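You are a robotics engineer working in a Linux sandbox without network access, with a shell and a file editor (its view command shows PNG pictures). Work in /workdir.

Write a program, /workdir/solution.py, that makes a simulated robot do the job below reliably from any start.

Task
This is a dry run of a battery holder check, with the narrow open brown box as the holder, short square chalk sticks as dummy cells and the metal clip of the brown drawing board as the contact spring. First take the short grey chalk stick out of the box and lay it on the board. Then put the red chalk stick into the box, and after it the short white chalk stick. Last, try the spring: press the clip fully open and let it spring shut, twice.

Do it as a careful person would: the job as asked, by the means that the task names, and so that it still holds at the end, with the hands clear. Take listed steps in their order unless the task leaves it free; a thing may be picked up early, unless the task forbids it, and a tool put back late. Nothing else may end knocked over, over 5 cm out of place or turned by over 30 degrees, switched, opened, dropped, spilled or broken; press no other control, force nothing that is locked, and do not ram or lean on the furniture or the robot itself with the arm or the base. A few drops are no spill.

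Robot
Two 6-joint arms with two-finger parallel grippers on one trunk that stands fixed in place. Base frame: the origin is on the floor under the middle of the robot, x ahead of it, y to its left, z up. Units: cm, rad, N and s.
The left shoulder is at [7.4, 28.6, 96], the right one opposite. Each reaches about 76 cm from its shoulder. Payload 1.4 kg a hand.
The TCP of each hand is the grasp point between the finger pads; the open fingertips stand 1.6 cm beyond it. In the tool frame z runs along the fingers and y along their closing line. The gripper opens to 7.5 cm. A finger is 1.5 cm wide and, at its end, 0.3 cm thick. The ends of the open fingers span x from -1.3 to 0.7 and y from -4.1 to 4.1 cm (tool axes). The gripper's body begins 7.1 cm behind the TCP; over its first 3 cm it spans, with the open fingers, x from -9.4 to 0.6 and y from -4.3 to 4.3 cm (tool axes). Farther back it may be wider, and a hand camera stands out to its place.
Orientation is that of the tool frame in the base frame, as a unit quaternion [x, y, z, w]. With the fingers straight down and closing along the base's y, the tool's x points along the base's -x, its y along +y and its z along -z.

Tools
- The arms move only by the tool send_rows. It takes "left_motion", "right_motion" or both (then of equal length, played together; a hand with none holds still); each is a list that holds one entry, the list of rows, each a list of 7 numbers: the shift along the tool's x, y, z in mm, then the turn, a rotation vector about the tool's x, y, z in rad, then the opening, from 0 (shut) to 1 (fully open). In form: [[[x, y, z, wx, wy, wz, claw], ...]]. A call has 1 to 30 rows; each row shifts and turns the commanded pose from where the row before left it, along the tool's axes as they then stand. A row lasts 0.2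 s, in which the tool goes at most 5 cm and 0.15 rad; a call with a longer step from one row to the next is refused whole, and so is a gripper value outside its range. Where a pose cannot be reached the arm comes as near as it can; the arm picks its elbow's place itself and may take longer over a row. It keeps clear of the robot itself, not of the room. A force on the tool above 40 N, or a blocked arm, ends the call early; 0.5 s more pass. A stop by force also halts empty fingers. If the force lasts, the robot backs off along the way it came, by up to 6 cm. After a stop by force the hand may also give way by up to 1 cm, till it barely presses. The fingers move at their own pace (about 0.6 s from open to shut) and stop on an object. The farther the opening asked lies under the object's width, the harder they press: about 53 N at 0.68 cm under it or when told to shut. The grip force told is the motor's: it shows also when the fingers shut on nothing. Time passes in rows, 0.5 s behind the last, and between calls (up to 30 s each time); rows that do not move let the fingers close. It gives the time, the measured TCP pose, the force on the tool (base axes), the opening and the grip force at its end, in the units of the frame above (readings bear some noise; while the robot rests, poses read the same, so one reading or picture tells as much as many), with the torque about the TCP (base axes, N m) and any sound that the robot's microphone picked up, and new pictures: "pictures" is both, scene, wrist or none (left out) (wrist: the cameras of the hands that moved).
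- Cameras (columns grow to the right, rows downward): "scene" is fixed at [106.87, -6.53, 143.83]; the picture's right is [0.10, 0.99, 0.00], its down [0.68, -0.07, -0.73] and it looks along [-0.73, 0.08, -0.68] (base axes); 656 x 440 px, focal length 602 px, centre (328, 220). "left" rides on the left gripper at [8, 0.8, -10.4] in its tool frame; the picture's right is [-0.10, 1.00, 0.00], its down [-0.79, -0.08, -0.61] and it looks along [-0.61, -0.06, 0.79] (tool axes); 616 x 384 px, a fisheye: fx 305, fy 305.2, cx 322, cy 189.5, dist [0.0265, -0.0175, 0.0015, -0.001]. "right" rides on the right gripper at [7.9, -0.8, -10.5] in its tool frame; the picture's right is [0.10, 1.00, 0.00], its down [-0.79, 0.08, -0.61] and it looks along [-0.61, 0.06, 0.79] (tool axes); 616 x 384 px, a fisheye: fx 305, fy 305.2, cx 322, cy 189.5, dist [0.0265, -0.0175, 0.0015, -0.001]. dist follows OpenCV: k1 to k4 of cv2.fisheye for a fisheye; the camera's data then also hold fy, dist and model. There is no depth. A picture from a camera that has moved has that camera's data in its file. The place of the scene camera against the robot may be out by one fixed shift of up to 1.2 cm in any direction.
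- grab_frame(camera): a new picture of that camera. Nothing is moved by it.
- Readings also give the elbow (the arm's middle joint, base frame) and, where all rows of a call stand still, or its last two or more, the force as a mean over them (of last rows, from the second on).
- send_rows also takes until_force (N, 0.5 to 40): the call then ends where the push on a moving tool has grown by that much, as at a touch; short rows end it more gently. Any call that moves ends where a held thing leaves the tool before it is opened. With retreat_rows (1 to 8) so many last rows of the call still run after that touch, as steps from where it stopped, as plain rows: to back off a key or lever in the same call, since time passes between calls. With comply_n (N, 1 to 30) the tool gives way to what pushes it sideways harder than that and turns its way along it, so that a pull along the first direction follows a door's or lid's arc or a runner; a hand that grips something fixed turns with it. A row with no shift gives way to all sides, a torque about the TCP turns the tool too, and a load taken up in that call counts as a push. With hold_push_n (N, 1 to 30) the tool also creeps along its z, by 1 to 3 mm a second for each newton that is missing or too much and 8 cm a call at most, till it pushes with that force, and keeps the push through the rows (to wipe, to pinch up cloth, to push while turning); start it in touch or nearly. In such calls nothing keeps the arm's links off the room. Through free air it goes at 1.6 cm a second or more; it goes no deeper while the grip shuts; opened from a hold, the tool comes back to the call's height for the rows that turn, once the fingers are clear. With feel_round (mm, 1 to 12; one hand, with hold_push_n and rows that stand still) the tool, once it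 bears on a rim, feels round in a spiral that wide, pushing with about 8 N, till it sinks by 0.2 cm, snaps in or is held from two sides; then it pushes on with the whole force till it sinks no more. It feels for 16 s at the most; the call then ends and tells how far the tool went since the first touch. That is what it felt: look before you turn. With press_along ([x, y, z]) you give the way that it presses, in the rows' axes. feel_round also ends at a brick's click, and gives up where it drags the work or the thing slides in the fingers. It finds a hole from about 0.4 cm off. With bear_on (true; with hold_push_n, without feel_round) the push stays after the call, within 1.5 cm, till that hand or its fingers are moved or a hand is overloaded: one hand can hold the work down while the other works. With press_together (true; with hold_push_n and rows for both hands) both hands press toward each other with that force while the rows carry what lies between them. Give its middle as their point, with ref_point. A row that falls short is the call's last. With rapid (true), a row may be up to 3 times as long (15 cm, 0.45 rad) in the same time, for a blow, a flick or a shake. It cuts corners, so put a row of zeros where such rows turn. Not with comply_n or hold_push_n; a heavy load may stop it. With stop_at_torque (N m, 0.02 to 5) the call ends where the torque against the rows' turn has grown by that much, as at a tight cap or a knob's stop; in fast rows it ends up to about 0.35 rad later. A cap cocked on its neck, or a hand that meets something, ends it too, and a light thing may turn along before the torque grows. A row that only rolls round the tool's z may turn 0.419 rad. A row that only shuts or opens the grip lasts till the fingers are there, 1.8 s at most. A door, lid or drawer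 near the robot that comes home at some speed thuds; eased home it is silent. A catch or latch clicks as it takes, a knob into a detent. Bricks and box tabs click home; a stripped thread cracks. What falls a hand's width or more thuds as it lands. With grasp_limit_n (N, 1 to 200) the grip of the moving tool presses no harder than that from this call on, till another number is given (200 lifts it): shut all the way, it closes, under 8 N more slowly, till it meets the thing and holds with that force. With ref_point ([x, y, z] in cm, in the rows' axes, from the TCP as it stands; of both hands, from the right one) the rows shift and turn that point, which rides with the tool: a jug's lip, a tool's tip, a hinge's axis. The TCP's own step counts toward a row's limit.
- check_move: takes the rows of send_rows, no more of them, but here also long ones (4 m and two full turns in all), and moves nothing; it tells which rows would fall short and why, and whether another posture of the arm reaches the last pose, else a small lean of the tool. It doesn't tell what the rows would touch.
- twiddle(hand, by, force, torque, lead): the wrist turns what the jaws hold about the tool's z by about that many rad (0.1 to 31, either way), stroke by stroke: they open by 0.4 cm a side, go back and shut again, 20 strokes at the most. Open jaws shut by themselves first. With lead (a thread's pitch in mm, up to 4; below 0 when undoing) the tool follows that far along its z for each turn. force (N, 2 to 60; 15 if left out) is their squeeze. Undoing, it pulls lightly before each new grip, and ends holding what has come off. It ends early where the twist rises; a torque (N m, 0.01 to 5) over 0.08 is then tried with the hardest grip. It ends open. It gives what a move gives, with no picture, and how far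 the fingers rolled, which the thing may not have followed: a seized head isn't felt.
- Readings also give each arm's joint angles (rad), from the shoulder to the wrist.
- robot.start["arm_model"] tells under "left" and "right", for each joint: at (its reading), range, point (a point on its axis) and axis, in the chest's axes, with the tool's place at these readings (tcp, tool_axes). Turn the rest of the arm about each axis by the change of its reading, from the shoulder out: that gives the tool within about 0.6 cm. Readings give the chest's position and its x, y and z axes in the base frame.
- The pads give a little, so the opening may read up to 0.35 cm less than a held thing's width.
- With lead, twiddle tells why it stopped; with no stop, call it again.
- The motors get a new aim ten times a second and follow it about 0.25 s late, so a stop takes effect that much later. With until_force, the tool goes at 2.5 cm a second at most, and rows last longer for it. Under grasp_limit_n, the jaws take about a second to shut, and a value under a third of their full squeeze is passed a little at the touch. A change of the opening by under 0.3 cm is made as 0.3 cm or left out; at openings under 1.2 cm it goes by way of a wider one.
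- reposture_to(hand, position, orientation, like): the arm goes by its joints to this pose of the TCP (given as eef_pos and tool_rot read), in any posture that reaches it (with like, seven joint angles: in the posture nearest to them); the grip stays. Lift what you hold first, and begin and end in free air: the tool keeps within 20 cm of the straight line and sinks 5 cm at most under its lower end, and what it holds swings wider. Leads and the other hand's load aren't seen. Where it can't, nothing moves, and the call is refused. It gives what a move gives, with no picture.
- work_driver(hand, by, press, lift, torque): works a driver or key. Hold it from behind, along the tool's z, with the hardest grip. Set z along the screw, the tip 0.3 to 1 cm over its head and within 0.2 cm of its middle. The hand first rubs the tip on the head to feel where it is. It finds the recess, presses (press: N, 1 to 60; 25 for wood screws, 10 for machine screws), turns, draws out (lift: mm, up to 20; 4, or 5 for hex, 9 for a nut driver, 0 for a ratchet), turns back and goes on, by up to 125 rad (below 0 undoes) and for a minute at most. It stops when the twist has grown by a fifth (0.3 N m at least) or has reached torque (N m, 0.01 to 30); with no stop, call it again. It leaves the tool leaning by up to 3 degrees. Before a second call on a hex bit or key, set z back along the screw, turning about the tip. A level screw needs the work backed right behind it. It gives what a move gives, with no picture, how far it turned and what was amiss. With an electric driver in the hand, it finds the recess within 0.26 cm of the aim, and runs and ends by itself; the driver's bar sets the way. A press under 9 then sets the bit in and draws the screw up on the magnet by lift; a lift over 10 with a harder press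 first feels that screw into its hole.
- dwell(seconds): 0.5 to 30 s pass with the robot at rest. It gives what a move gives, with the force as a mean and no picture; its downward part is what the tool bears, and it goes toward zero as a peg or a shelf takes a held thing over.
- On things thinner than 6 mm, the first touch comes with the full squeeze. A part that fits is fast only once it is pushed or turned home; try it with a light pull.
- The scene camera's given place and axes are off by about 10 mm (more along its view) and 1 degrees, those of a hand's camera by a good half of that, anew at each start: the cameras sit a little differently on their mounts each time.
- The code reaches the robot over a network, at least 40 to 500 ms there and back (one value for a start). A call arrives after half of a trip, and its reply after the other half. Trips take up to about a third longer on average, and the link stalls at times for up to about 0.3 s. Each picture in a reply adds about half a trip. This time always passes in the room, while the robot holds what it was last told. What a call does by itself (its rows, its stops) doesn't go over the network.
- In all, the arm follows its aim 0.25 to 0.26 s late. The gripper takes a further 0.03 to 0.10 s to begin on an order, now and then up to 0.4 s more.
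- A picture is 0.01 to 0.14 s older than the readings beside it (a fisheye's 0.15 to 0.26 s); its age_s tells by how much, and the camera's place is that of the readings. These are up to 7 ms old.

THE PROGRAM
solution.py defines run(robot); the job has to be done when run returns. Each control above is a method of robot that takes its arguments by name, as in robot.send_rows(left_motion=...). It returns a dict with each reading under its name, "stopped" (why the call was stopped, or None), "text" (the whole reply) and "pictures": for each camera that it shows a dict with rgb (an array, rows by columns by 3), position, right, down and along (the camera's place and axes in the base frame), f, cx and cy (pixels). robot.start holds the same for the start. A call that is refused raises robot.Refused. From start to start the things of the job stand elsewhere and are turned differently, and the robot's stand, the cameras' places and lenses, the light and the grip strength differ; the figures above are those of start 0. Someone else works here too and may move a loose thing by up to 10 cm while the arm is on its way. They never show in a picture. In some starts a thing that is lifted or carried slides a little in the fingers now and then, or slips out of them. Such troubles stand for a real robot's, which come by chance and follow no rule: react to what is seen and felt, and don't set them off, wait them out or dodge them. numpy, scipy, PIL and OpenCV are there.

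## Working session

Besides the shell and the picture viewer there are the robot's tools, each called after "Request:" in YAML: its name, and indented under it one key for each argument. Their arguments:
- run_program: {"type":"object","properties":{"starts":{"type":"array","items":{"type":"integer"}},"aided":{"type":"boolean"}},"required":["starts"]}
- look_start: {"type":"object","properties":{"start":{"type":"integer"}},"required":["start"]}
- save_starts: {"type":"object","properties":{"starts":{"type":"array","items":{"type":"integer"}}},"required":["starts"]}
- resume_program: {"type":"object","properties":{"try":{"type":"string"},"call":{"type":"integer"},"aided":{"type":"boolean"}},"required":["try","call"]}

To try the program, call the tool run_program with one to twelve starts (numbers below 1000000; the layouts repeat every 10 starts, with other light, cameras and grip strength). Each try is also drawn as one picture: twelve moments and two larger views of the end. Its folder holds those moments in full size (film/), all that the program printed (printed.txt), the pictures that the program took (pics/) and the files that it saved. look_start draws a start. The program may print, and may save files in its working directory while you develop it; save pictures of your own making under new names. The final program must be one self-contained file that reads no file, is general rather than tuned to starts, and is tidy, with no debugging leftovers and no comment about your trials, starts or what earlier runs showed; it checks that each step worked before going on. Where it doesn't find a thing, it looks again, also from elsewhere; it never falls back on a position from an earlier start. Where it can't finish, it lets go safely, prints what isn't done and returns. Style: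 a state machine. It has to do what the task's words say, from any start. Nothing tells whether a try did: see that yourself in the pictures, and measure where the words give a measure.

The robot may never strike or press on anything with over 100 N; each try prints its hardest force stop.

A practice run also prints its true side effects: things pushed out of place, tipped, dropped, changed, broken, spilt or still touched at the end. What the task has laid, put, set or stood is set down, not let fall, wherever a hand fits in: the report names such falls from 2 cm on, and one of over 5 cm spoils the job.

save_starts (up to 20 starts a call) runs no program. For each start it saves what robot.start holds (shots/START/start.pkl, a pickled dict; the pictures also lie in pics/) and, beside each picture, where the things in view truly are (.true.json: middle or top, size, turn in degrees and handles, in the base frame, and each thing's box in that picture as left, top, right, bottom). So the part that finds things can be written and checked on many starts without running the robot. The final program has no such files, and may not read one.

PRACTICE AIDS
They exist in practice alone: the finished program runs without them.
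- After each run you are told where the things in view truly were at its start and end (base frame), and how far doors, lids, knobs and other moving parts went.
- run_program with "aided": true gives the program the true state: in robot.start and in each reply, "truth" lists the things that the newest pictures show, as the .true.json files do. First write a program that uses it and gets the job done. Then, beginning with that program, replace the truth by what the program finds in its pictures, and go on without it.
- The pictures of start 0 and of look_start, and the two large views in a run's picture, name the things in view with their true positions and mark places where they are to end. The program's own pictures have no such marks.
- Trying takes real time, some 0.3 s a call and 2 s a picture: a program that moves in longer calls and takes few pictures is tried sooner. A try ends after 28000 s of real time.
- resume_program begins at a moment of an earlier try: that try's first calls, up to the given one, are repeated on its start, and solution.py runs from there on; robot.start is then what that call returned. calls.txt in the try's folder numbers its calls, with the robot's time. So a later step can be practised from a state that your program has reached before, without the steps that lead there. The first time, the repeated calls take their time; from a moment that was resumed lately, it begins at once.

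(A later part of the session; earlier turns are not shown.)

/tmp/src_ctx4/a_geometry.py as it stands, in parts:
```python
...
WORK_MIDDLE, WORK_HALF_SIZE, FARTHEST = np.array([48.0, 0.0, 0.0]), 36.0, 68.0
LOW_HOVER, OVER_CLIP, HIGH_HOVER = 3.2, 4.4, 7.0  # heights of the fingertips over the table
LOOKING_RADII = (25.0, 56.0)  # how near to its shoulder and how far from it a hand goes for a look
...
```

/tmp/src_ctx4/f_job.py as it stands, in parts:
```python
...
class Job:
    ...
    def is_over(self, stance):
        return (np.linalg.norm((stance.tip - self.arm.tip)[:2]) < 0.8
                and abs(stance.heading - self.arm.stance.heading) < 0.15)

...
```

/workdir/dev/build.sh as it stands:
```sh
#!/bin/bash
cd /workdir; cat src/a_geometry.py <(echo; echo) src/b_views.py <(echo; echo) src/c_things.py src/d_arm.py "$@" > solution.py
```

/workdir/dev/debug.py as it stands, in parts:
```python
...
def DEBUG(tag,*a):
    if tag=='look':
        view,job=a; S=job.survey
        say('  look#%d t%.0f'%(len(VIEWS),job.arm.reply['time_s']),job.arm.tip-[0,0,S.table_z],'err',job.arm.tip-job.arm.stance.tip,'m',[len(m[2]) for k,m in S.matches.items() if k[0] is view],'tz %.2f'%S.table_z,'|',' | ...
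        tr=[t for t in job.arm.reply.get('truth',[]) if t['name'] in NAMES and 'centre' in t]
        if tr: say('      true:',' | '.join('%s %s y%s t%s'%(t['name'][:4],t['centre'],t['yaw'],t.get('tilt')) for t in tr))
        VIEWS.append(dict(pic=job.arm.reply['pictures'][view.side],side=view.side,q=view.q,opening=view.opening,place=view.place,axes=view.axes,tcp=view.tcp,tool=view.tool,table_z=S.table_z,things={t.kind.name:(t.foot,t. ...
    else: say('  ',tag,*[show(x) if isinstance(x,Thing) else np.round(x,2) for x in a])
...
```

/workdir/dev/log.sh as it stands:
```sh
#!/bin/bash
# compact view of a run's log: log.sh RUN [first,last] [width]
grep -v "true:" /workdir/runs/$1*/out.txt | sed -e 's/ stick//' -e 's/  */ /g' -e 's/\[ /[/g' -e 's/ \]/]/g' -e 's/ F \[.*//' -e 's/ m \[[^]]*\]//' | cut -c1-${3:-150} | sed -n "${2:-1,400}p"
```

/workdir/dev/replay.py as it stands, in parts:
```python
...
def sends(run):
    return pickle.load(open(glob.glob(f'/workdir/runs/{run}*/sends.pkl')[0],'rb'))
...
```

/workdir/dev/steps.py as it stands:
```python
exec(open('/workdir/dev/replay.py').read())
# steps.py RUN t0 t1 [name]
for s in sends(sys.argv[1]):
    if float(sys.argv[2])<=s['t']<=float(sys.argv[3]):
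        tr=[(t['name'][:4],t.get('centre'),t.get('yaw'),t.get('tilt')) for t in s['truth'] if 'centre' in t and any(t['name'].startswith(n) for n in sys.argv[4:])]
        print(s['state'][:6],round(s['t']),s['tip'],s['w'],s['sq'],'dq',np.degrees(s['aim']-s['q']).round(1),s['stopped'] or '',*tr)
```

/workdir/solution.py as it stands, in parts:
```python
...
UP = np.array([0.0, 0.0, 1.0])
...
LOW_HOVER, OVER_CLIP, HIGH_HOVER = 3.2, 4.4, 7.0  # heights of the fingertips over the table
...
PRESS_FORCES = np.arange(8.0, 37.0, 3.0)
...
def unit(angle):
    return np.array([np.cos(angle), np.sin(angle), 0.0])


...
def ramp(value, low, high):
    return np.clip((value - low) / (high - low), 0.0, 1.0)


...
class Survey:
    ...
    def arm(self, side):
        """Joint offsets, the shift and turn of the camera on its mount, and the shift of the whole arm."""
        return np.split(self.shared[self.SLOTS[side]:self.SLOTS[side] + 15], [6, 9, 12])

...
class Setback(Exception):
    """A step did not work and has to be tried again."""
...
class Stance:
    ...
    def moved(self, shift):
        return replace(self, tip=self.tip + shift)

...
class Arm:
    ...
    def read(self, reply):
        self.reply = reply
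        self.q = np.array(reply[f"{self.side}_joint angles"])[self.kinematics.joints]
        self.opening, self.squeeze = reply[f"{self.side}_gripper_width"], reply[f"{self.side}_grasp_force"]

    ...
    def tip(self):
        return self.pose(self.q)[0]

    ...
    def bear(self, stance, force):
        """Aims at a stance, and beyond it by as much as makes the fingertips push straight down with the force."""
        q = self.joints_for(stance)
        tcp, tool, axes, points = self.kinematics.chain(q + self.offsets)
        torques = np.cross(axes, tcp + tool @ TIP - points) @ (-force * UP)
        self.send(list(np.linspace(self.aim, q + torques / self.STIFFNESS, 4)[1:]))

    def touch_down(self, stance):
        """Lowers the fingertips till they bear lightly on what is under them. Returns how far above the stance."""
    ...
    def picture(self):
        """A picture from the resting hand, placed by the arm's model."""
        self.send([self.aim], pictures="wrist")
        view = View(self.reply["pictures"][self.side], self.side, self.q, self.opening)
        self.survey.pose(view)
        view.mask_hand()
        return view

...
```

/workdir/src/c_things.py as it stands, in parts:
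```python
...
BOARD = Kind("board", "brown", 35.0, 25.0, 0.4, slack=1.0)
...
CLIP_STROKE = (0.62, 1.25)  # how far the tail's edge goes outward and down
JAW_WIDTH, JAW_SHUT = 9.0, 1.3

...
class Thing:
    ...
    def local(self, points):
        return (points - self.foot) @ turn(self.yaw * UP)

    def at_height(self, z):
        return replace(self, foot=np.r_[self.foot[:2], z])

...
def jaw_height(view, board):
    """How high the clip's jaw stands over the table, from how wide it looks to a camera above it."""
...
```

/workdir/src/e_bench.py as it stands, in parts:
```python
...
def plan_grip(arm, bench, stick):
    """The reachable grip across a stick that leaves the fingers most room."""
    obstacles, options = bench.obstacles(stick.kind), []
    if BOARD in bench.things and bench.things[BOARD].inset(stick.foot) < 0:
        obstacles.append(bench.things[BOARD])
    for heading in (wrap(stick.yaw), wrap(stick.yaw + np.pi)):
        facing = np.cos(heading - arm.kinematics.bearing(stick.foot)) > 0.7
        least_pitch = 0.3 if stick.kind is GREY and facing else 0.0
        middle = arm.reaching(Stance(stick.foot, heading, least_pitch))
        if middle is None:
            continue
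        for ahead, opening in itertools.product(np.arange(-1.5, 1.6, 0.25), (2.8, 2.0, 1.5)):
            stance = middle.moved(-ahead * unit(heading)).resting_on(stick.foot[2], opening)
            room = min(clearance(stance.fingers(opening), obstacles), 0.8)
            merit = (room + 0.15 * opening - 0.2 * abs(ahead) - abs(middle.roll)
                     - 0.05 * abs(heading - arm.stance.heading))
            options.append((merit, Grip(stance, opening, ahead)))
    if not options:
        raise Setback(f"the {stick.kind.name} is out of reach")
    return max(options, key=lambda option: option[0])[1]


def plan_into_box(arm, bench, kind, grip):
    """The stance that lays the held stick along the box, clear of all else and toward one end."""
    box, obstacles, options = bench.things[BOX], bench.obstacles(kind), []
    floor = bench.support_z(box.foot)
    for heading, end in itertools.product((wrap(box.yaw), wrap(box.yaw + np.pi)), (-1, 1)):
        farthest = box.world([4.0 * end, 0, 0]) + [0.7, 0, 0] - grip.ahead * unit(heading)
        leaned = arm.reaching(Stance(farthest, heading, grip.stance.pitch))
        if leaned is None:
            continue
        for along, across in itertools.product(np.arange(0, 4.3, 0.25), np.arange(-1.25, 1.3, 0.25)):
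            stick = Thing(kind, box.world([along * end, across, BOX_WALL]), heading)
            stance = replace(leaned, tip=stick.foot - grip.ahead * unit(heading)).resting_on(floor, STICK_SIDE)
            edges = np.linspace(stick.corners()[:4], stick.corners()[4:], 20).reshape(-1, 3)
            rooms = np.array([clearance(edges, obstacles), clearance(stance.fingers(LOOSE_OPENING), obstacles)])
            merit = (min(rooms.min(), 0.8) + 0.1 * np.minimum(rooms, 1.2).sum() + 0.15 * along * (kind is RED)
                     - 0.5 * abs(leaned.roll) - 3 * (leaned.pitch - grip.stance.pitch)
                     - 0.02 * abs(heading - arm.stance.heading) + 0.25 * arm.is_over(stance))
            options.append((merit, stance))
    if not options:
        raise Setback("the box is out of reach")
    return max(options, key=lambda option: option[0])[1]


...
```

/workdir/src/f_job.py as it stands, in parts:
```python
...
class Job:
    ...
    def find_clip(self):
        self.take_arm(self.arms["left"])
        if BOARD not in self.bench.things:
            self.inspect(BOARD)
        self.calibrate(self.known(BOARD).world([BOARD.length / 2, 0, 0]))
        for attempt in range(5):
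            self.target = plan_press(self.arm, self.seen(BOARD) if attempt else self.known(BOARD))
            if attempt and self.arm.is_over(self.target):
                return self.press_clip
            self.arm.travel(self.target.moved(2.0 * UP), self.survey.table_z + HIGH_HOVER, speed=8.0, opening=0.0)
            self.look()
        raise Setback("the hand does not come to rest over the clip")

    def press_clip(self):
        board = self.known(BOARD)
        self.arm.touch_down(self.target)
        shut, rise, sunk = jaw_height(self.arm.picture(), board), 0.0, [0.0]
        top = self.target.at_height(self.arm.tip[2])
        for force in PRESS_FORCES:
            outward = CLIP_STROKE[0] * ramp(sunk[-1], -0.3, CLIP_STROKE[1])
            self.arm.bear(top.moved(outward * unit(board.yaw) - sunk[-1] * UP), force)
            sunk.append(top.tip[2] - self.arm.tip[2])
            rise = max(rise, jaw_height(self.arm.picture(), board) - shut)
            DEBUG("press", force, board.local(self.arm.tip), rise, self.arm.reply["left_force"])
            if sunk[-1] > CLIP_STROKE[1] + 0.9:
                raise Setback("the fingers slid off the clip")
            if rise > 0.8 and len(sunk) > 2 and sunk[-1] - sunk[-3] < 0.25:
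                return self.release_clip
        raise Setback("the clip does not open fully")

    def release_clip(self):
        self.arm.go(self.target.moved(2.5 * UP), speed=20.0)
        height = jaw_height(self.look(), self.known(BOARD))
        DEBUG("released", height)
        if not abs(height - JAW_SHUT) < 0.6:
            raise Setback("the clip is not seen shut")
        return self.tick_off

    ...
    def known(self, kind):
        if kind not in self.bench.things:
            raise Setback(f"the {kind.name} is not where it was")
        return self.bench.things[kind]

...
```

```bash
cd /workdir; python - <<'EOF'
p='src/f_job.py'; s=open(p).read()
old=s[s.index("    def press_clip(self):"):s.index("    def release_clip")]
new='''    def press_clip(self):
        """Presses ever harder till the jaw has risen and rises no more. A press cut short counts if it went all the way."""
        board = self.known(BOARD)
        self.arm.touch_down(self.target)
        top, shut, rises = self.target.at_height(self.arm.tip[2]), jaw_height(self.arm.picture(), board), [0.0, 0.0]
        with suppress(Setback):
            for force in PRESS_FORCES:
                sunk = top.tip[2] - self.arm.tip[2]
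                if sunk > CLIP_STROKE[1] + 0.9:
                    break
                outward = CLIP_STROKE[0] * ramp(sunk, -0.3, CLIP_STROKE[1])
                self.arm.bear(top.moved(outward * unit(board.yaw) - sunk * UP), force)
                rises.append(max(rises[-1], jaw_height(self.arm.picture(), board) - shut))
                DEBUG("press", force, board.local(self.arm.tip), rises[-1], self.arm.reply["left_force"])
                if rises[-1] > 0.7 * JAW_RISE and rises[-1] - rises[-3] < 0.1:
                    return self.release_clip
        if rises[-1] < 0.87 * JAW_RISE:
            raise Setback("the clip does not open fully")
        return self.release_clip

'''
s=s.replace(old,new).replace("self.target.moved(2.0 * UP), self.survey.table_z + HIGH_HOVER, speed=8.0, opening=0.0","self.target.moved(2.5 * UP), self.survey.table_z + HIGH_HOVER, speed=8.0, opening=0.0")
open(p,'w').write(s)
p='src/c_things.py'; s=open(p).read()
s=s.replace("JAW_WIDTH, JAW_SHUT = 9.0, 1.3","JAW_WIDTH, JAW_SHUT, JAW_RISE = 9.0, 1.3, 1.15")
open(p,'w').write(s)
EOF
dev/build.sh src/e_bench.py src/f_job.py dev/debug.py; python -c "import ast;ast.parse(open('/workdir/solution.py').read())"
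```

```text
(no output)
```

Request:
run_program:
  starts: [20,21,22,23,24,28]

```text
start 20: the program ran to its end; ended at 221 s after 129 calls; force stops 0; side effects: none; picture: runs/037_start20/film.png
truly, at the start (base frame, cm): grey pastel stick middle [63.0, -19.0, 76.5], turned 0.0 degrees; drawing board top [49.8, 16.4, 76.4], turned -176.0 degrees; sanguine pastel stick middle [43.8, -15.2, 76.3], turned -47.0 degrees; willow box top [63.0, -19.0, 76.1], turned -90.0 degrees; white pastel stick middle [52.5, -20.3, 76.3], turned 3.0 degrees; drawing board clip middle [50.9, 1.0, 77.4], turned to -0.0 degrees (shut 0.0, open 32.0); drawing board middle [49.9, 15.2, 76.9], turned -176.0 degrees; willow charcoal box middle [63.0, -19.0, 76.9], turned -90.0 degrees; soft charcoal pencil middle [76.7, -32.5, 76.3], turned -170.0 degrees
truly, at the end (base frame, cm): grey pastel stick middle [48.0, 9.3, 76.7], turned 43.0 degrees; drawing board top [49.8, 16.4, 76.4], turned -176.0 degrees; sanguine pastel stick middle [63.5, -22.3, 76.5], turned -91.0 degrees; willow box top [62.9, -19.1, 76.1], turned -90.0 degrees; white pastel stick middle [63.6, -15.2, 76.5], turned 92.0 degrees; drawing board clip middle [50.9, 1.0, 77.4], turned to -0.0 degrees (shut 0.0, open 32.0); drawing board middle [49.9, 15.2, 76.9], turned -176.0 degrees
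truly, parts that move: drawing board clip turns from 0 (shut) to 32 (open) degrees: -0 at the start, -0 to 32 on the way, -0 at the end; compass leg turns from 0 (shut) to 45 (open) degrees: 0 at the start, 0 to 0 on the way, 0 at the end
The job is done.

start 21: the program ran to its end; ended at 259 s after 135 calls; force stops 0; side effects: none; picture: runs/037_start21/film.png
truly, at the start (base frame, cm): grey pastel stick middle [58.0, -14.0, 76.5], turned 0.0 degrees; drawing board top [44.5, 14.1, 76.4], turned -178.0 degrees; sanguine pastel stick middle [40.9, -14.7, 76.3], turned 22.0 degrees; willow box top [58.0, -14.0, 76.1], turned -90.0 degrees; white pastel stick middle [51.6, -15.3, 76.3], turned 142.0 degrees; drawing board clip middle [45.1, -1.3, 77.4], turned to -0.0 degrees (shut 0.0, open 32.0); drawing board middle [44.5, 12.9, 76.9], turned -178.0 degrees; willow charcoal box middle [58.0, -14.0, 76.9], turned -90.0 degrees
truly, at the end (base frame, cm): grey pastel stick middle [44.8, 10.2, 76.7], turned 45.0 degrees; drawing board top [44.5, 14.1, 76.4], turned -178.0 degrees; sanguine pastel stick middle [57.5, -17.1, 76.5], turned 88.0 degrees; willow box top [57.4, -13.9, 76.1], turned -91.0 degrees; white pastel stick middle [58.5, -9.9, 76.5], turned -89.0 degrees; drawing board clip middle [45.1, -1.3, 77.4], turned to -0.0 degrees (shut 0.0, open 32.0); drawing board middle [44.5, 12.9, 76.9], turned -178.0 degrees
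truly, parts that move: drawing board clip turns from 0 (shut) to 32 (open) degrees: -0 at the start, -0 to 32 on the way, -0 at the end
The job is done.

start 22: the program ran to its end; ended at 229 s after 131 calls; force stops 0; side effects: none; picture: runs/037_start22/film.png
truly, at the start (base frame, cm): grey pastel stick middle [58.0, -9.0, 76.5], turned 0.0 degrees; drawing board top [48.0, 21.2, 76.4], turned 180.0 degrees; sanguine pastel stick middle [47.9, -2.2, 76.3], turned 161.0 degrees; willow box top [58.0, -9.0, 76.1], turned -90.0 degrees; white pastel stick middle [50.6, -7.9, 76.3], turned -41.0 degrees; drawing board clip middle [48.0, 5.8, 77.4], turned to -0.0 degrees (shut 0.0, open 32.0); drawing board middle [48.0, 20.0, 76.9], turned 180.0 degrees; willow charcoal box middle [58.0, -9.0, 76.9], turned -90.0 degrees
truly, at the end (base frame, cm): grey pastel stick middle [40.6, 14.0, 76.7], turned 52.0 degrees; drawing board top [48.0, 21.2, 76.4], turned 180.0 degrees; sanguine pastel stick middle [60.0, -12.6, 76.5], turned -107.0 degrees; willow box top [60.7, -9.3, 76.1], turned -107.0 degrees; white pastel stick middle [62.3, -5.5, 76.5], turned 74.0 degrees; drawing board clip middle [48.0, 5.8, 77.4], turned to -0.0 degrees (shut 0.0, open 32.0); drawing board middle [48.0, 20.0, 76.9], turned 180.0 degrees
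truly, parts that move: drawing board clip turns from 0 (shut) to 32 (open) degrees: -0 at the start, -0 to 32 on the way, -0 at the end
The job is done.

start 23: the program ran to its end; ended at 212 s after 133 calls; force stops 0; side effects: none; picture: runs/037_start23/film.png
truly, at the start (base frame, cm): grey pastel stick middle [63.0, -14.0, 76.5], turned 0.0 degrees; drawing board top [52.3, 11.7, 76.4], turned -3.0 degrees; sanguine pastel stick middle [54.0, -11.9, 76.3], turned -170.0 degrees; willow box top [63.0, -14.0, 76.1], turned -90.0 degrees; white pastel stick middle [47.8, -10.0, 76.3], turned 104.0 degrees; drawing board clip middle [53.0, 27.1, 77.4], turned to -0.0 degrees (shut 0.0, open 32.0); drawing board middle [52.4, 12.9, 76.9], turned -3.0 degrees; sandpaper block middle [72.0, -52.0, 76.4], turned -70.0 degrees
truly, at the end (base frame, cm): grey pastel stick middle [51.2, 7.3, 76.7], turned 39.0 degrees; drawing board top [52.3, 11.7, 76.4], turned -3.0 degrees; sanguine pastel stick middle [63.7, -17.3, 76.5], turned -92.0 degrees; willow box top [63.2, -14.1, 76.1], turned -93.0 degrees; white pastel stick middle [64.0, -10.0, 76.5], turned 94.0 degrees; drawing board clip middle [53.0, 27.1, 77.4], turned to -0.0 degrees (shut 0.0, open 32.0); drawing board middle [52.4, 12.9, 76.9], turned -3.0 degrees
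truly, parts that move: drawing board clip turns from 0 (shut) to 32 (open) degrees: -0 at the start, -0 to 32 on the way, -0 at the end
The job is done.

start 24: the program ran to its end; ended at 212 s after 141 calls; force stops 0; side effects: none; picture: runs/037_start24/film.png
truly, at the start (base frame, cm): grey pastel stick middle [53.0, -14.0, 76.5], turned 0.0 degrees; drawing board top [41.0, 16.1, 76.4], turned 1.0 degrees; sanguine pastel stick middle [32.2, -5.7, 76.3], turned 90.0 degrees; willow box top [53.0, -14.0, 76.1], turned -90.0 degrees; white pastel stick middle [37.7, -9.3, 76.3], turned 65.0 degrees; drawing board clip middle [40.7, 31.5, 77.4], turned to -0.0 degrees (shut 0.0, open 32.0); drawing board middle [41.0, 17.3, 76.9], turned 1.0 degrees; sandpaper block middle [62.0, -52.0, 76.4], turned -70.0 degrees; willow charcoal box middle [53.0, -14.0, 76.9], turned -90.0 degrees
truly, at the end (base frame, cm): grey pastel stick middle [41.0, 11.1, 76.7], turned 50.0 degrees; drawing board top [41.0, 16.1, 76.4], turned 1.0 degrees; sanguine pastel stick middle [52.8, -17.2, 76.5], turned 91.0 degrees; willow box top [52.8, -13.9, 76.1], turned -89.0 degrees; white pastel stick middle [52.8, -10.1, 76.5], turned 91.0 degrees; drawing board clip middle [40.7, 31.5, 77.4], turned to -0.0 degrees (shut 0.0, open 32.0); drawing board middle [41.0, 17.3, 76.9], turned 1.0 degrees; willow charcoal box middle [52.8, -13.9, 76.9], turned -89.0 degrees
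truly, parts that move: drawing board clip turns from 0 (shut) to 32 (open) degrees: -0 at the start, -0 to 32 on the way, -0 at the end
The job is done.

start 28: the program ran to its end; ended at 223 s after 131 calls; force stops 0; side effects: none; picture: runs/037_start28/film.png
truly, at the start (base frame, cm): grey pastel stick middle [58.0, -9.0, 76.5], turned 0.0 degrees; drawing board top [44.2, 22.5, 76.4], turned 172.0 degrees; sanguine pastel stick middle [49.0, -15.0, 76.3], turned 88.0 degrees; willow box top [58.0, -9.0, 76.1], turned -90.0 degrees; white pastel stick middle [34.7, -12.4, 76.3], turned -114.0 degrees; drawing board clip middle [42.1, 7.2, 77.4], turned to -0.0 degrees (shut 0.0, open 32.0); drawing board middle [44.0, 21.3, 76.9], turned 172.0 degrees; willow charcoal box middle [58.0, -9.0, 76.9], turned -90.0 degrees
truly, at the end (base frame, cm): grey pastel stick middle [37.9, 16.4, 76.7], turned 55.0 degrees; drawing board top [44.2, 22.5, 76.4], turned 172.0 degrees; sanguine pastel stick middle [58.3, -12.0, 76.5], turned 91.0 degrees; willow box top [57.7, -9.0, 76.1], turned -90.0 degrees; white pastel stick middle [58.4, -4.9, 76.5], turned -88.0 degrees; drawing board clip middle [42.1, 7.2, 77.4], turned to -0.0 degrees (shut 0.0, open 32.0); drawing board middle [44.0, 21.3, 76.9], turned 172.0 degrees
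truly, parts that move: drawing board clip turns from 0 (shut) to 32 (open) degrees: -0 at the start, -0 to 32 on the way, -0 at the end
The job is done.
```

```bash
cd /workdir; dev/log.sh 037_start22 1,60 230 | sed -e 's/| boar[^|]*//' -e 's/ err [^|]*//' | cut -c1-170; echo; dev/log.sh 037_start21 | grep -v "look#\|hold\|press " | cut -c1-90
```

```text
begin None t0 tip [30.35 -13.69 23.58] w 7.5 0.1 hpr [0. 0. 0.]
 look#0 t12 [39. -18.76 15.42]| box 58.1 -9.3 y90 s0.98 v1.00
 look#1 t16 [49.03 -16.77 10.56]| box 58.1 -8.5 y90 s1.00 v0.67
 look#2 t22 [50.17 -14.36 7.97]| box 58.2 -8.4 y91 s1.00 v0.84
choose_step None t22 tip [50.17 -14.36 7.97] w 7.5 0.0 hpr [-23.91 0. 0.]
find_stick grey t22 tip [50.17 -14.36 7.97] w 7.5 0.0 hpr [-23.91 0. 0.]
 look#3 t27 [55.4 -10.14 6.81]| box 58.1 -8.4 y91 s0.99 v0.92 | grey 58.1 -8.4 y1 s1.00 v0.77 | red 47.9 -1.6 y161 s0.97 v1.00 | whit 50.7 -7.3 y140 s0.95 v1.00
align_with_stick grey t27 tip [55.4 -10.14 6.81] w 7.5 0.0 hpr [22.31 0. 0.]
 look#4 t31 [57.85 -8.34 3.15]| box 58.2 -8.3 y90 s0.99 v0.89 | grey 58.2 -8.3 y0 s1.00 v0.68 | red 47.9 -1.6 y161 s0.97 v1.00 | whit 50.7 -7.2 y140 s1.00 v0.51
grasp grey t31 tip [57.85 -8.34 3.15] w 2.83 0.1 hpr [0.51 20.63 0.]
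lift grey t45 tip [57.91 -8.41 0.61] w 0.62 4.6 hpr [0.24 20.63 0.]
 look#5 t47 [57.85 -8.25 2.76]| box 58.1 -8.2 y91 s0.98 v0.90 | grey 58.2 -8.3 y0 s1.00 v0.68 | red 47.9 -1.6 y161 s0.97 v1.00 | whit 50.7 -7.2 y140 s0.99 v0.56
 hold grey 58.3 -8.3 y1 s0.99 v0.18 [0.41 -0.01 0.] 0.0 4.5
carry grey t47 tip [57.85 -8.25 2.76] w 0.62 4.5 hpr [0.24 20.63 0.]
 look#6 t54 [40.33 14.85 3.22]| box 58.1 -8.2 y91 s0.98 v0.90 | grey 57.8 -8.3 y0 s0.00 v0.00 | red 47.9 -1.6 y161 s0.97 v1.00 | whit 50.7 -7.2 y140 s0.99 v0.56
 hold grey 40.1 14.8 y54 s1.00 v0.23 [-0.17 0.14 0.] 0.0 4.4
 brown 0.95 0.93
set_down grey t54 tip [40.33 14.85 3.22] w 0.62 4.4 hpr [52.63 20.63 0.]
check_laid grey t62 tip [40.32 14.89 2.88] w 1.22 0.1 hpr [52.56 20.63 0.]
 look#7 t64 [38.39 12.63 6.8]| box 58.1 -8.2 y91 s0.98 v0.90 | grey 40.8 15.8 y53 s1.00 v1.00 | red 48.3 -1.0 y161 s0.96 v1.00 | whit 50.7 -7.2 y140 s0.99 v0.56
choose_step grey t64 tip [38.39 12.63 6.8] w 7.46 0.0 hpr [52.63 0. 0.]
find_stick red t64 tip [38.39 12.63 6.8] w 7.46 0.0 hpr [52.63 0. 0.]
 look#8 t69 [45.76 -2.71 6.72]| box 58.2 -8.0 y88 s0.98 v0.67 | grey 40.8 15.8 y52 s1.00 v1.00 | red 48.0 -1.3 y161 s0.96 v1.00 | whit 50.8 -7.0 y140 s0.91 v1.00
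align_with_stick red t69 tip [45.76 -2.71 6.72] w 7.46 0.0 hpr [34.44 0. 0.]
 look#9 t74 [48.27 -1.11 3.33]| box 58.0 -7.8 y92 s0.97 v0.26 | grey 40.8 15.8 y52 s1.00 v1.00 | red 48.0 -1.3 y161 s0.96 v1.00 | whit 50.7 -7.0 y139 s0.99 v0.88
grasp red t74 tip [48.27 -1.11 3.33] w 2.8 0.0 hpr [-19.22 3.44 0.]
lift red t81 tip [47.77 -1.19 0.22] w 0.64 2.8 hpr [-19.06 3.44 0.]
 look#10 t83 [48. -1.35 2.91]| box 58.2 -7.8 y91 s1.00 v0.20 | grey 40.8 15.8 y52 s1.00 v1.00 | red 48.0 -1.3 y161 s0.96 v1.00 | whit 50.7 -7.0 y140 s1.00 v1.00
 hold red 47.9 -1.4 y-19 s1.00 v0.37 [-0.08 -0.03 0.] 0.0 2.4
carry red t83 tip [48. -1.35 2.91] w 0.64 2.4 hpr [-19.06 3.44 0.]
 look#11 t90 [57.89 -11.09 2.15]| box 58.0 -7.9 y91 s1.00 v0.43 | grey 40.8 15.8 y52 s1.00 v1.00 | red 48.0 -1.4 y-19 s0.00 v0.00 | whit 50.7 -7.1 y140 s1.00 v1.0
 hold red 57.9 -11.2 y92 s0.98 v0.35 [-0.06 -0.01 0.] -0.08 2.8
set_down red t90 tip [57.89 -11.09 2.15] w 0.64 2.8 hpr [91.45 10.31 -6.88]
check_laid red t98 tip [58.84 -11.17 4.44] w 1.25 0.0 hpr [90.93 6.88 -6.88]
 look#12 t102 [55.16 -12.09 6.5]| box 58.1 -8.0 y90 s0.99 v0.86 | grey 40.8 15.8 y52 s1.00 v1.00 | red 58.5 -11.4 y90 s0.93 v1.00 | whit 50.8 -6.9 y140 s0.89 v1.00
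choose_step red t102 tip [55.16 -12.09 6.5] w 7.47 0.1 hpr [19.8 0. 0.]
find_stick white t102 tip [55.16 -12.09 6.5] w 7.47 0.1 hpr [19.8 0. 0.]
 look#13 t106 [48.53 -8.71 6.6]| box 58.2 -8.0 y92 s0.99 v0.74 | grey 40.8 15.8 y52 s1.00 v1.00 | red 58.5 -11.4 y91 s0.94 v1.00 | whit 50.8 -6.9 y139 s0.85 v1.00
align_with_stick white t106 tip [48.53 -8.71 6.6] w 7.47 0.0 hpr [27.22 0. 0.]
 look#14 t112 [50.36 -6.82 2.19]| box 58.1 -7.9 y92 s0.99 v0.45 | grey 40.8 15.8 y52 s1.00 v1.00 | red 58.6 -11.4 y87 s0.99 v0.48 | whit 50.9 -7.1 y140 s0.97 v1.00
grasp white t112 tip [50.36 -6.82 2.19] w 2.8 0.2 hpr [-40.92 0. 0.]
lift white t122 tip [50.83 -7.16 0.12] w 0.62 3.2 hpr [-40.21 0. 0.]
 look#15 t125 [50.89 -7.28 2.94]| box 58.0 -8.0 y90 s0.99 v0.49 | grey 40.8 15.8 y52 s1.00 v1.00 | red 58.6 -11.4 y87 s0.99 v0.48 | whit 50.9 -7.1 y140 s0.97 v1.00
 hold whit 50.8 -7.2 y-40 s0.99 v0.37 [-0.1 0.02 0.] 0.0 3.9
carry white t125 tip [50.89 -7.28 2.94] w 0.62 3.9 hpr [-40.21 0. 0.]
 look#16 t132 [58.06 -4.95 2.44]| box 60.8 -8.4 y74 s0.98 v0.64 | grey 40.8 15.8 y52 s1.00 v1.00 | red 60.2 -11.7 y74 s1.00 v0.57 | whit 50.9 -7.3 y-40 s0.00 v0.0
 hold whit 58.0 -5.3 y92 s1.00 v0.36 [-0.23 0.06 0.] -0.1 4.1
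 look#17 t136 [62.61 -4.4 3.06]| box 61.0 -8.3 y73 s0.80 v0.61 | grey 40.8 15.8 y52 s1.00 v1.00 | red 60.3 -11.7 y73 s1.00 v0.47 | whit 58.1 -5.0 y90 s0.00 v0.00
 hold whit 62.3 -5.2 y77 s1.00 v0.42 [-0.55 0.11 0.] -0.33 3.6
set_down white t136 tip [62.61 -4.4 3.06] w 0.62 3.6 hpr [73.52 20.63 -17.19]
check_laid white t145 tip [62.62 -4.16 2.82] w 1.23 0.1 hpr [73.11 30.94 -10.31]
 look#18 t149 [56.94 -7.54 6.43]| box 60.8 -8.4 y74 s0.98 v1.00 | grey 40.8 15.8 y52 s1.00 v1.00 | red 60.3 -11.7 y74 s0.96 v1.00 | whit 62.4 -4.5 y75 s1.00 v1.00
choose_step white t149 tip [56.94 -7.54 6.43] w 7.46 0.0 hpr [23.89 0. 0.]
review white t149 tip [56.94 -7.54 6.43] w 7.46 0.0 hpr [23.89 0. 0.]
 review boar 48.0 21.1 y-89 s1.00 v0.59 box 60.9 -8.3 y73 s0.98 v1.00 grey 40.4 14.9 y52 s0.97 v1.00 red 60.3 -11.6 y73 s0.81 v1.00 whit 62.3 -4.5 y75 s0.98 v0.92 4
choose_step white t154 tip [24.88 -39.87 20.49] w 7.46 0.1 hpr [0. 0. 0.]
find_clip white t154 tip [24.88 -39.87 20.49] w 7.46 0.1 hpr [0. 0. 0.]
 look#19 t160 [38.02 10.85 15.51]| box 60.9 -8.3 y73 s0.98 v1.00 | grey 40.4 14.8 y52 s1.00 v1.00 | red 60.3 -11.6 y73 s0.81 v1.00 | whit 62.3 -4.5 y75 s0.98 v0.92
 look#20 t164 [47.95 6.09 10.8]| box 60.8 -8.5 y75 s0.99 v0.29 | grey 40.4 14.8 y52 s1.00 v1.00 | red 60.3 -11.6 y73 s0.81 v1.00 | whit 62.3 -4.5 y75 s0.98 v0.92
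 look#21 t171 [47.91 4.41 8.05]| box 61.1 -8.6 y72 s0.97 v0.44 | grey 40.4 14.6 y54 s1.00 v0.60 | red 60.3 -11.6 y73 s0.81 v1.00 | whit 62.3 -4.5 y75 s0.98 v0.92

begin None t0 tip [29.29 -15.52 20.31] w 7.51 0.0 hpr [0. 0. 0.]
choose_step None t22 tip [49.21 -19.74 7.86] w 7.51 0.1 hpr [-29.79 0. 0.]
find_stick grey t22 tip [49.21 -19.74 7.86] w 7.51 0.1 hpr [-29.79 0. 0.]
align_with_stick grey t28 tip [55.65 -15.89 6.69] w 7.51 0.0 hpr [16.34 0. 0.]
grasp grey t32 tip [58.49 -14.35 4.37] w 2.81 0.0 hpr [0.16 24.06 0.]
lift grey t43 tip [58.6 -14.46 0.48] w 0.63 4.7 hpr [-0.14 24.06 0.]
carry grey t46 tip [58.51 -14.36 3.07] w 0.63 3.7 hpr [-0.14 24.06 0.]
 brown 0.95 0.95
set_down grey t53 tip [45.6 9.43 3.48] w 0.63 4.0 hpr [45.45 24.06 0.]
check_laid grey t62 tip [45.44 9.85 3.85] w 1.22 0.1 hpr [45.47 24.06 0.]
choose_step grey t64 tip [42.65 7.31 6.78] w 7.51 0.1 hpr [45.39 0. 0.]
find_stick red t64 tip [42.65 7.31 6.78] w 7.51 0.1 hpr [45.39 0. 0.]
align_with_stick red t69 tip [38.98 -16.09 7.16] w 7.51 0.1 hpr [22.87 0. 0.]
grasp red t73 tip [41.27 -15.58 3.12] w 2.81 0.1 hpr [21.66 0. 0.]
lift red t80 tip [41.22 -15.48 0.15] w 0.63 2.6 hpr [21.47 0. 0.]
carry red t82 tip [41.25 -15.59 3.12] w 0.63 1.6 hpr [21.47 0. 0.]
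set_down red t117 tip [57.75 -18.58 3.23] w 0.63 1.7 hpr [88.43 6.88 -10.31]
check_laid red t126 tip [58.22 -18.04 3.19] w 1.26 0.1 hpr [88.87 10.31 -10.31]
choose_step red t131 tip [55.23 -18.12 6.8] w 7.44 0.2 hpr [13.13 0. 0.]
find_stick white t131 tip [55.23 -18.12 6.8] w 7.44 0.2 hpr [13.13 0. 0.]
align_with_stick white t134 tip [49.65 -17.31 7.08] w 7.44 0.0 hpr [16.85 0. 0.]
grasp white t139 tip [52.18 -15.68 3.94] w 2.81 0.1 hpr [-37.71 3.44 3.44]
lift white t151 tip [52.1 -15.93 0.14] w 0.63 2.6 hpr [-37.52 3.44 3.44]
carry white t153 tip [52.12 -15.91 3.04] w 0.63 2.8 hpr [-37.52 3.44 3.44]
set_down white t161 tip [58.62 -11.29 3.65] w 0.63 2.5 hpr [88.96 17.19 -13.75]
check_laid white t171 tip [58.8 -10.78 3.11] w 1.22 0.1 hpr [88.7 17.19 -13.75]
choose_step white t176 tip [55.9 -11.77 7.23] w 7.47 0.1 hpr [19.55 0. 0.]
review white t176 tip [55.9 -11.77 7.23] w 7.47 0.1 hpr [19.55 0. 0.]
 review boar 44.7 12.3 y-88 s1.00 v0.78 box 57.9 -14.6 y89 s1.00 v1.00 grey 45.0 9.6 y44 s
choose_step white t181 tip [25.31 -40.08 21.31] w 7.47 0.1 hpr [0. 0. 0.]
find_clip white t181 tip [25.31 -40.08 21.31] w 7.47 0.1 hpr [0. 0. 0.]
press_clip white t205 tip [45.42 -4.68 4.95] w 0.0 41.8 hpr [-87.28 10.31 3.44]
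release_clip white t224 tip [45.02 -5.48 1.52] w 0.0 42.4 hpr [-87.34 10.31 3.44]
 released 1.41
choose_step white t227 tip [45.24 -4.73 5.06] w 0.0 42.2 hpr [-87.34 10.31 3.44]
find_clip white t227 tip [45.24 -4.73 5.06] w 0.0 42.2 hpr [-87.34 10.31 3.44]
press_clip white t230 tip [45.35 -5.06 5.88] w 0.0 41.8 hpr [-87.24 10.31 3.44]
release_clip white t250 tip [44.95 -5.69 1.48] w 0.0 42.2 hpr [-87.2 10.31 3.44]
 released 1.39
choose_step white t253 tip [45.36 -4.83 5.48] w 0.0 41.5 hpr [-87.2 10.31 3.44]
review white t253 tip [45.36 -4.83 5.48] w 0.0 41.5 hpr [-87.2 10.31 3.44]
 review boar 44.5 12.3 y-88 s1.00 v0.78 box 57.8 -14.6 y89 s1.00 v1.00 grey 44.8 9.6 y45 s
choose_step white t259 tip [25.08 40.03 20.99] w 7.47 0.0 hpr [0. 0. 0.]
finish white t259 tip [25.08 40.03 20.99] w 7.47 0.0 hpr [0. 0. 0.]
```

View /workdir/runs/037_start22/film.png

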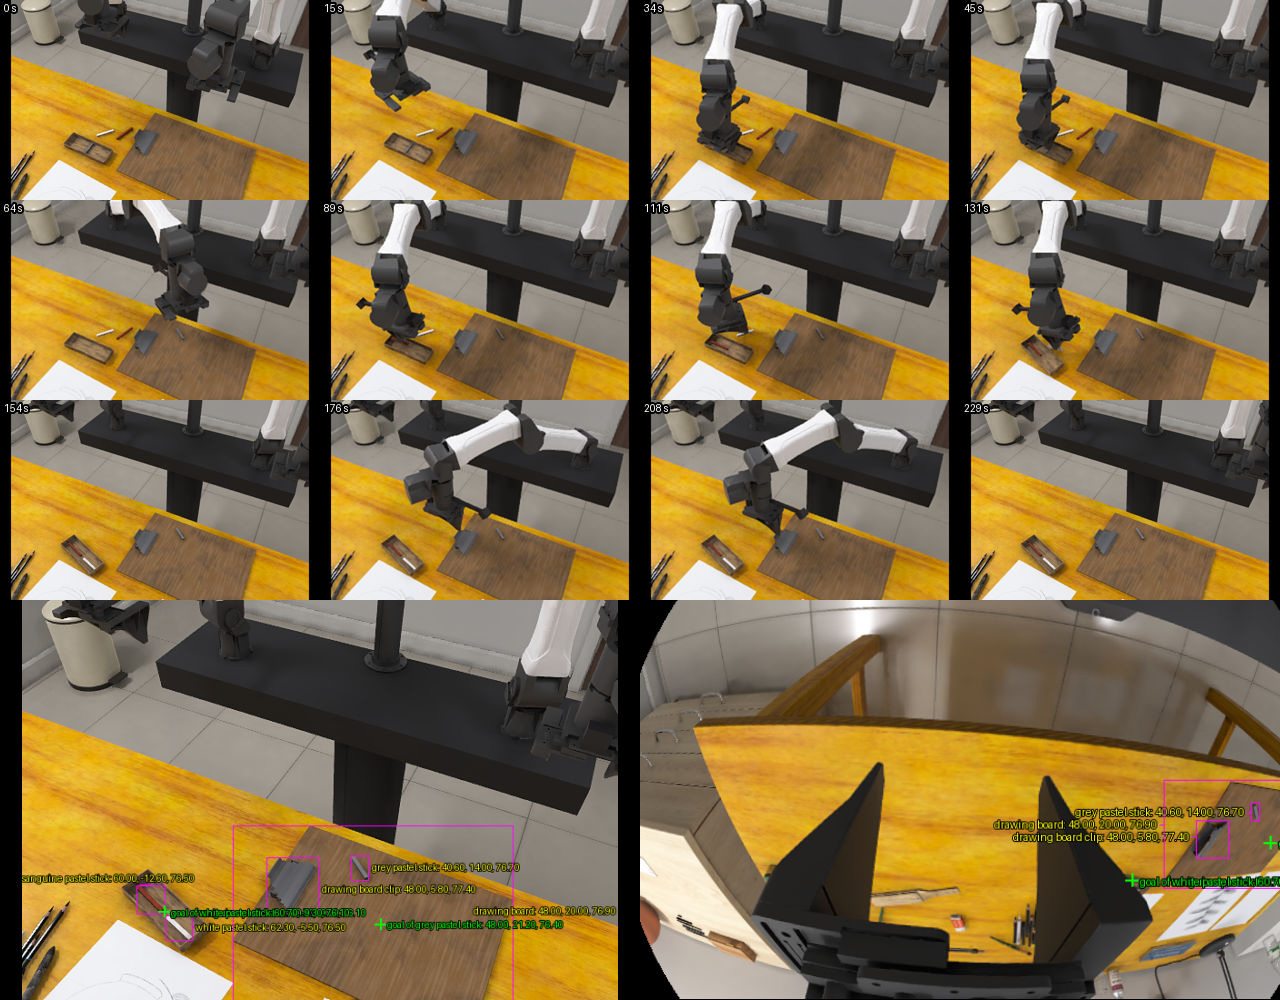

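```bash
cd /workdir; cat > dev/v8.py <<'EOF'
exec(open('/workdir/dev/replay.py').read())
import os
for run in sorted(os.listdir('runs')):
    if not any(run.startswith(a) for a in sys.argv[1:]): continue
    S=[s for s in sends(run) if s['side']=='right']
    rows=[]
    for a,b in zip(S,S[1:]):
        if b['state'] in('grasp','set_down') or b['tip'][2]<1.5: continue
        d=b['q']-a['q']
        if np.abs(d).max()<0.01: continue
        rows.append(np.r_[np.degrees(d),np.degrees(b['aim']-b['q'])])
    R=np.array(rows); o=[]
    for j in range(6):
        up=R[R[:,j]>2,6+j]; dn=R[R[:,j]<-2,6+j]
        o.append('%5.2f/%5.2f'%(np.median(up),np.median(dn)))
    e=[float(l.split('err')[1].split(']')[0].split()[-1]) for l in open(f'runs/{run}/out.txt') if 'look#' in l][3:]
    print(run,' '.join(o),'  zerr min %.2f max %.2f'%(min(e),max(e)))
EOF
python dev/v8.py 034 035 036 037; python dev/steps.py 037_start22 81 137 | cut -c1-120 | grep -v "^grasp"
```

```text
034_start2  0.19/-0.21  0.57/-0.39 -0.08/-0.23  0.65/-0.24  0.15/-0.11  0.24/-0.21   zerr min -1.01 max 0.47
034_start4  0.17/-0.13  0.62/-0.83  0.14/-0.17  0.14/-0.26  0.21/-0.31  0.16/-0.24   zerr min -0.30 max 0.31
034_start8  0.11/-0.26  0.52/-0.85  0.30/-0.35  0.15/-0.18 -0.04/-0.36  0.30/-0.47   zerr min -0.70 max 0.31
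035_start5  0.22/-0.08  0.74/-1.17  0.39/-0.24  0.11/-0.10  0.13/-0.34  0.27/-0.21   zerr min -0.61 max 0.13
035_start6  0.17/-0.03  0.69/-0.76  0.40/-0.36  0.21/-0.34  0.19/-0.55  0.21/-0.21   zerr min -0.80 max 0.32
035_start7  0.21/-0.14  0.69/-1.03  0.63/ 0.15  0.17/-0.31  0.13/-0.28  0.24/-0.36   zerr min -1.23 max 0.28
035_start9  0.15/-0.12  0.33/-0.99  0.88/ 0.52 -0.40/-0.42  0.19/-0.13  0.23/-0.20   zerr min -0.47 max 0.41
036_start15  0.10/-0.02  0.95/-0.54 -0.18/-0.87  0.24/ 0.19  0.30/-0.12  0.36/-0.17   zerr min -0.68 max 0.22
036_start16  0.13/-0.21  0.53/-0.72  0.44/-0.20  0.04/-0.25  0.31/-0.39  0.35/-0.47   zerr min -0.39 max 0.24
036_start17  0.26/-0.24  0.65/-0.70  0.18/-0.32  0.15/-0.10 -0.06/-0.38  0.30/-0.25   zerr min -1.39 max 0.72
036_start19  0.20/ 0.02  0.67/-0.59 -0.02/-0.39  0.38/-0.10  0.41/-0.25  0.26/-0.18   zerr min -1.13 max 0.33
037_start20  0.13/-0.18  0.57/-1.08  0.51/ 0.57 -0.45/-0.27  0.16/-0.19  0.18/-0.33   zerr min -0.83 max 0.12
037_start21  0.24/-0.10  0.40/-1.15  0.88/ 0.56 -0.31/-0.49  0.30/-0.17  0.24/-0.14   zerr min -0.76 max 0.63
037_start22  0.24/-0.21  0.77/-0.49  0.02/-0.58  0.25/-0.01  0.18/-0.26  0.22/-0.35   zerr min -1.01 max 0.47
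037_start23  0.05/-0.31  0.38/-0.59  0.02/-0.03  0.57/-0.35  0.16/-0.31  0.04/-0.18   zerr min -1.08 max 0.29
037_start24  0.17/-0.21  0.62/-0.59  0.25/-0.27 -0.10/-0.27  0.46/-0.26  0.28/-0.31   zerr min -0.38 max 0.41
037_start28  0.26/-0.27  0.59/-0.75  0.29/ 0.17 -0.08/-0.42  0.18/-0.23  0.19/-0.37   zerr min -0.58 max 0.45
lift 82 [47.86 -1.19  3.04] 0.64 2.8 dq [ 0.2 -0.8 -0.7  0.8  0.1  0.3] 
lift 83 [47.86 -1.19  3.04] 0.64 2.4 dq [ 0.2 -0.8 -0.7  0.8  0.1  0.3] 
carry 89 [ 57.99 -11.16   2.1 ] 0.64 2.8 dq [-0.2 -0.4 -1.2  0.9 -0.3 -0.2] 
carry 90 [ 57.97 -11.17   2.05] 0.64 2.8 dq [-0.2 -0.5 -1.2  0.9 -0.3 -0.2] 
set_do 93 [ 58.23 -11.1    0.23] 0.64 2.9 dq [ 0.3  1.6 -1.   0.4  0.3  0.1] 
set_do 94 [ 58.17 -11.08   0.15] 0.64 2.9 dq [ 0.1  1.8  0.6  0.5 -0.5  0.2] 
set_do 95 [ 58.23 -11.23   0.37] 0.64 1.9 dq [ 0.1  0.5 -0.6  0.2 -0.2  0. ] 
set_do 96 [ 58.46 -11.24   0.37] 1.25 0.1 dq [ 0.2  0.7 -1.   1.  -0.3  0. ] 
set_do 98 [ 58.84 -11.17   4.44] 1.25 0.0 dq [ 0.2  0.5  0.4 -0.4 -0.2  0. ] 
check_ 102 [ 55.33 -12.21   6.39] 7.47 0.1 dq [-0.1  0.2 -0.5  0.3  0.4  0.2] 
check_ 102 [ 55.39 -12.22   6.44] 7.47 0.1 dq [-0.1  0.2 -0.4  0.3  0.2  0.2] 
find_s 105 [48.25 -8.43  6.72] 7.47 0.0 dq [ 0.3 -1.2  0.4  0.1  0.   0.1] 
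find_s 106 [48.25 -8.43  6.72] 7.47 0.0 dq [ 0.3 -1.2  0.4  0.1  0.   0.1] 
align_ 111 [50.35 -7.03  2.1 ] 2.8 0.2 dq [-0.2 -0.4  0.  -0.2 -0.1  0.2] 
align_ 112 [50.39 -7.11  2.1 ] 2.8 0.2 dq [-0.1 -0.4  0.  -0.2 -0.1  0.2] 
lift 124 [50.83 -7.26  2.99] 0.62 3.5 dq [-0.1 -1.  -0.5  0.4 -0.3 -0. ] 
lift 125 [50.83 -7.26  2.99] 0.62 3.9 dq [-0.1 -1.  -0.5  0.4 -0.3 -0. ] 
carry 131 [58.11 -4.53  2.6 ] 0.62 3.5 dq [ 0.2 -1.3  0.2 -0.  -0.5 -0.5] 
carry 132 [58.11 -4.53  2.6 ] 0.62 4.1 dq [ 0.2 -1.3  0.2 -0.  -0.5 -0.5] 
carry 135 [62.64 -4.74  2.86] 0.62 3.5 dq [-0.   0.3 -0.2  0.3  0.2  0.2] 
carry 136 [62.63 -4.68  2.94] 0.62 3.6 dq [-0.1  0.2  0.1  0.1  0.2  0.2] 
```

```bash
cd /workdir; dev/log.sh 037_start21 1,80 260 | sed -n '/^carry red/,/^check_laid red/p' | sed -e 's/| boar[^|]*//' -e 's/| grey.*//' | cut -c1-170;  python dev/steps.py 037_start21 81 128 | cut -c1-120
```

```text
carry red t82 tip [41.25 -15.59 3.12] w 0.63 1.6 hpr [21.47 0. 0.]
 look#11 t90 [58.59 -17.69 3.04] err [-0.23 0.16 -0.16] tz 75.72 | box 58.3 -13.8 y90 s1.00 v0.50 
 hold red 58.4 -17.9 y-88 s0.96 v0.33 [0.13 -0.17 0.] 0.1 1.8
 look#12 t99 [58.21 -17.77 2.96] err [-0.28 -0.45 -0.26] tz 75.69 | box 58.3 -14.7 y90 s1.00 v0.46 
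 hold red 58.1 -17.8 y90 s1.00 v0.37 [-0.29 0.12 0.] 0.23 2.2
 look#13 t108 [58.71 -17.72 3.15] err [0.21 0.28 -0.06] tz 75.68 | box 58.0 -14.7 y88 s0.99 v0.54 
 hold red 58.5 -18.3 y-92 s1.00 v0.26 [0.63 -0.26 0.] -0.06 2.0
 look#14 t117 [57.75 -18.58 3.23] err [-0.41 -0.07 0.01] tz 75.66 | box 58.0 -14.6 y89 s1.00 v0.41 
 hold red 57.6 -18.4 y90 s1.00 v0.33 [-0.41 0.14 0.] 0.57 1.7
set_down red t117 tip [57.75 -18.58 3.23] w 0.63 1.7 hpr [88.43 6.88 -10.31]
check_laid red t126 tip [58.22 -18.04 3.19] w 1.26 0.1 hpr [88.87 10.31 -10.31]
lift 82 [ 41.21 -15.54   3.17] 0.63 2.3 dq [-0.  -1.3  0.4 -0.5  0.2  0.2] 
lift 82 [ 41.21 -15.54   3.17] 0.63 1.6 dq [-0.  -1.3  0.4 -0.5  0.2  0.2] 
carry 89 [ 58.63 -17.88   3.05] 0.63 1.9 dq [-0.1 -0.1  1.1 -1.2 -0.1  0.3] 
carry 90 [ 58.63 -17.88   3.1 ] 0.63 1.8 dq [-0.1 -0.1  1.3 -1.4 -0.1  0.3] 
carry 98 [ 58.4  -17.44   3.03] 0.63 2.1 dq [ 0.2 -1.4  1.3 -0.5 -0.3 -0.1] 
carry 99 [ 58.4  -17.44   3.03] 0.63 2.2 dq [ 0.2 -1.4  1.3 -0.5 -0.3 -0.1] 
carry 107 [ 58.38 -17.92   3.07] 0.63 1.5 dq [ 0.1 -1.8  2.1 -1.2  0.3  0.2] 
carry 108 [ 58.43 -17.91   3.08] 0.63 2.0 dq [ 0.1 -1.8  2.1 -1.1  0.3  0.2] 
carry 116 [ 58.07 -18.43   3.27] 0.63 2.1 dq [ 0.1 -1.1  1.2 -0.6 -0.1 -0. ] 
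carry 117 [ 58.07 -18.43   3.27] 0.63 1.7 dq [ 0.1 -1.1  1.2 -0.6 -0.1 -0. ] 
set_do 121 [ 58.04 -18.18   0.32] 0.63 1.7 dq [-0.1  0.1  2.3 -2.2 -0.3 -0.1] 
set_do 122 [ 57.71 -18.11   0.06] 0.63 2.1 dq [-0.1  0.7  2.7 -1.  -0.5  0.3] 
set_do 123 [ 58.03 -17.95   0.43] 0.63 1.9 dq [-0.1 -0.6  2.  -0.9 -0.1 -0.1] 
set_do 124 [ 58.12 -17.94   0.41] 1.26 0.0 dq [-0.1 -0.8  2.3 -0.9 -0.2  0. ] 
set_do 126 [ 58.22 -18.04   3.19] 1.26 0.1 dq [ 0.  -1.7  1.5 -0.8 -0.1  0.1] 
```

```bash
cd /workdir; python - <<'EOF'
p='src/e_bench.py'; s=open(p).read()
s=s.replace("- 0.02 * abs(heading - arm.stance.heading) + 0.25 * arm.is_over(stance))","- 0.4 * min(abs(heading - arm.stance.heading), 1.0) + 0.25 * arm.is_over(stance))")
s=s.replace("- 0.05 * abs(heading - arm.stance.heading))","- 0.3 * min(abs(heading - arm.stance.heading), 1.0) + 0.1 * arm.is_over(stance))")
open(p,'w').write(s)
p='src/a_geometry.py'; s=open(p).read()
s=s.replace("LOW_HOVER, OVER_CLIP, HIGH_HOVER = 3.2, 4.4, 7.0","LOW_HOVER, OVER_CLIP, HIGH_HOVER = 4.0, 5.2, 7.0")
open(p,'w').write(s)
EOF
dev/build.sh src/e_bench.py src/f_job.py dev/debug.py; python -c "import ast;ast.parse(open('/workdir/solution.py').read())"
```

```text
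(no output)
```

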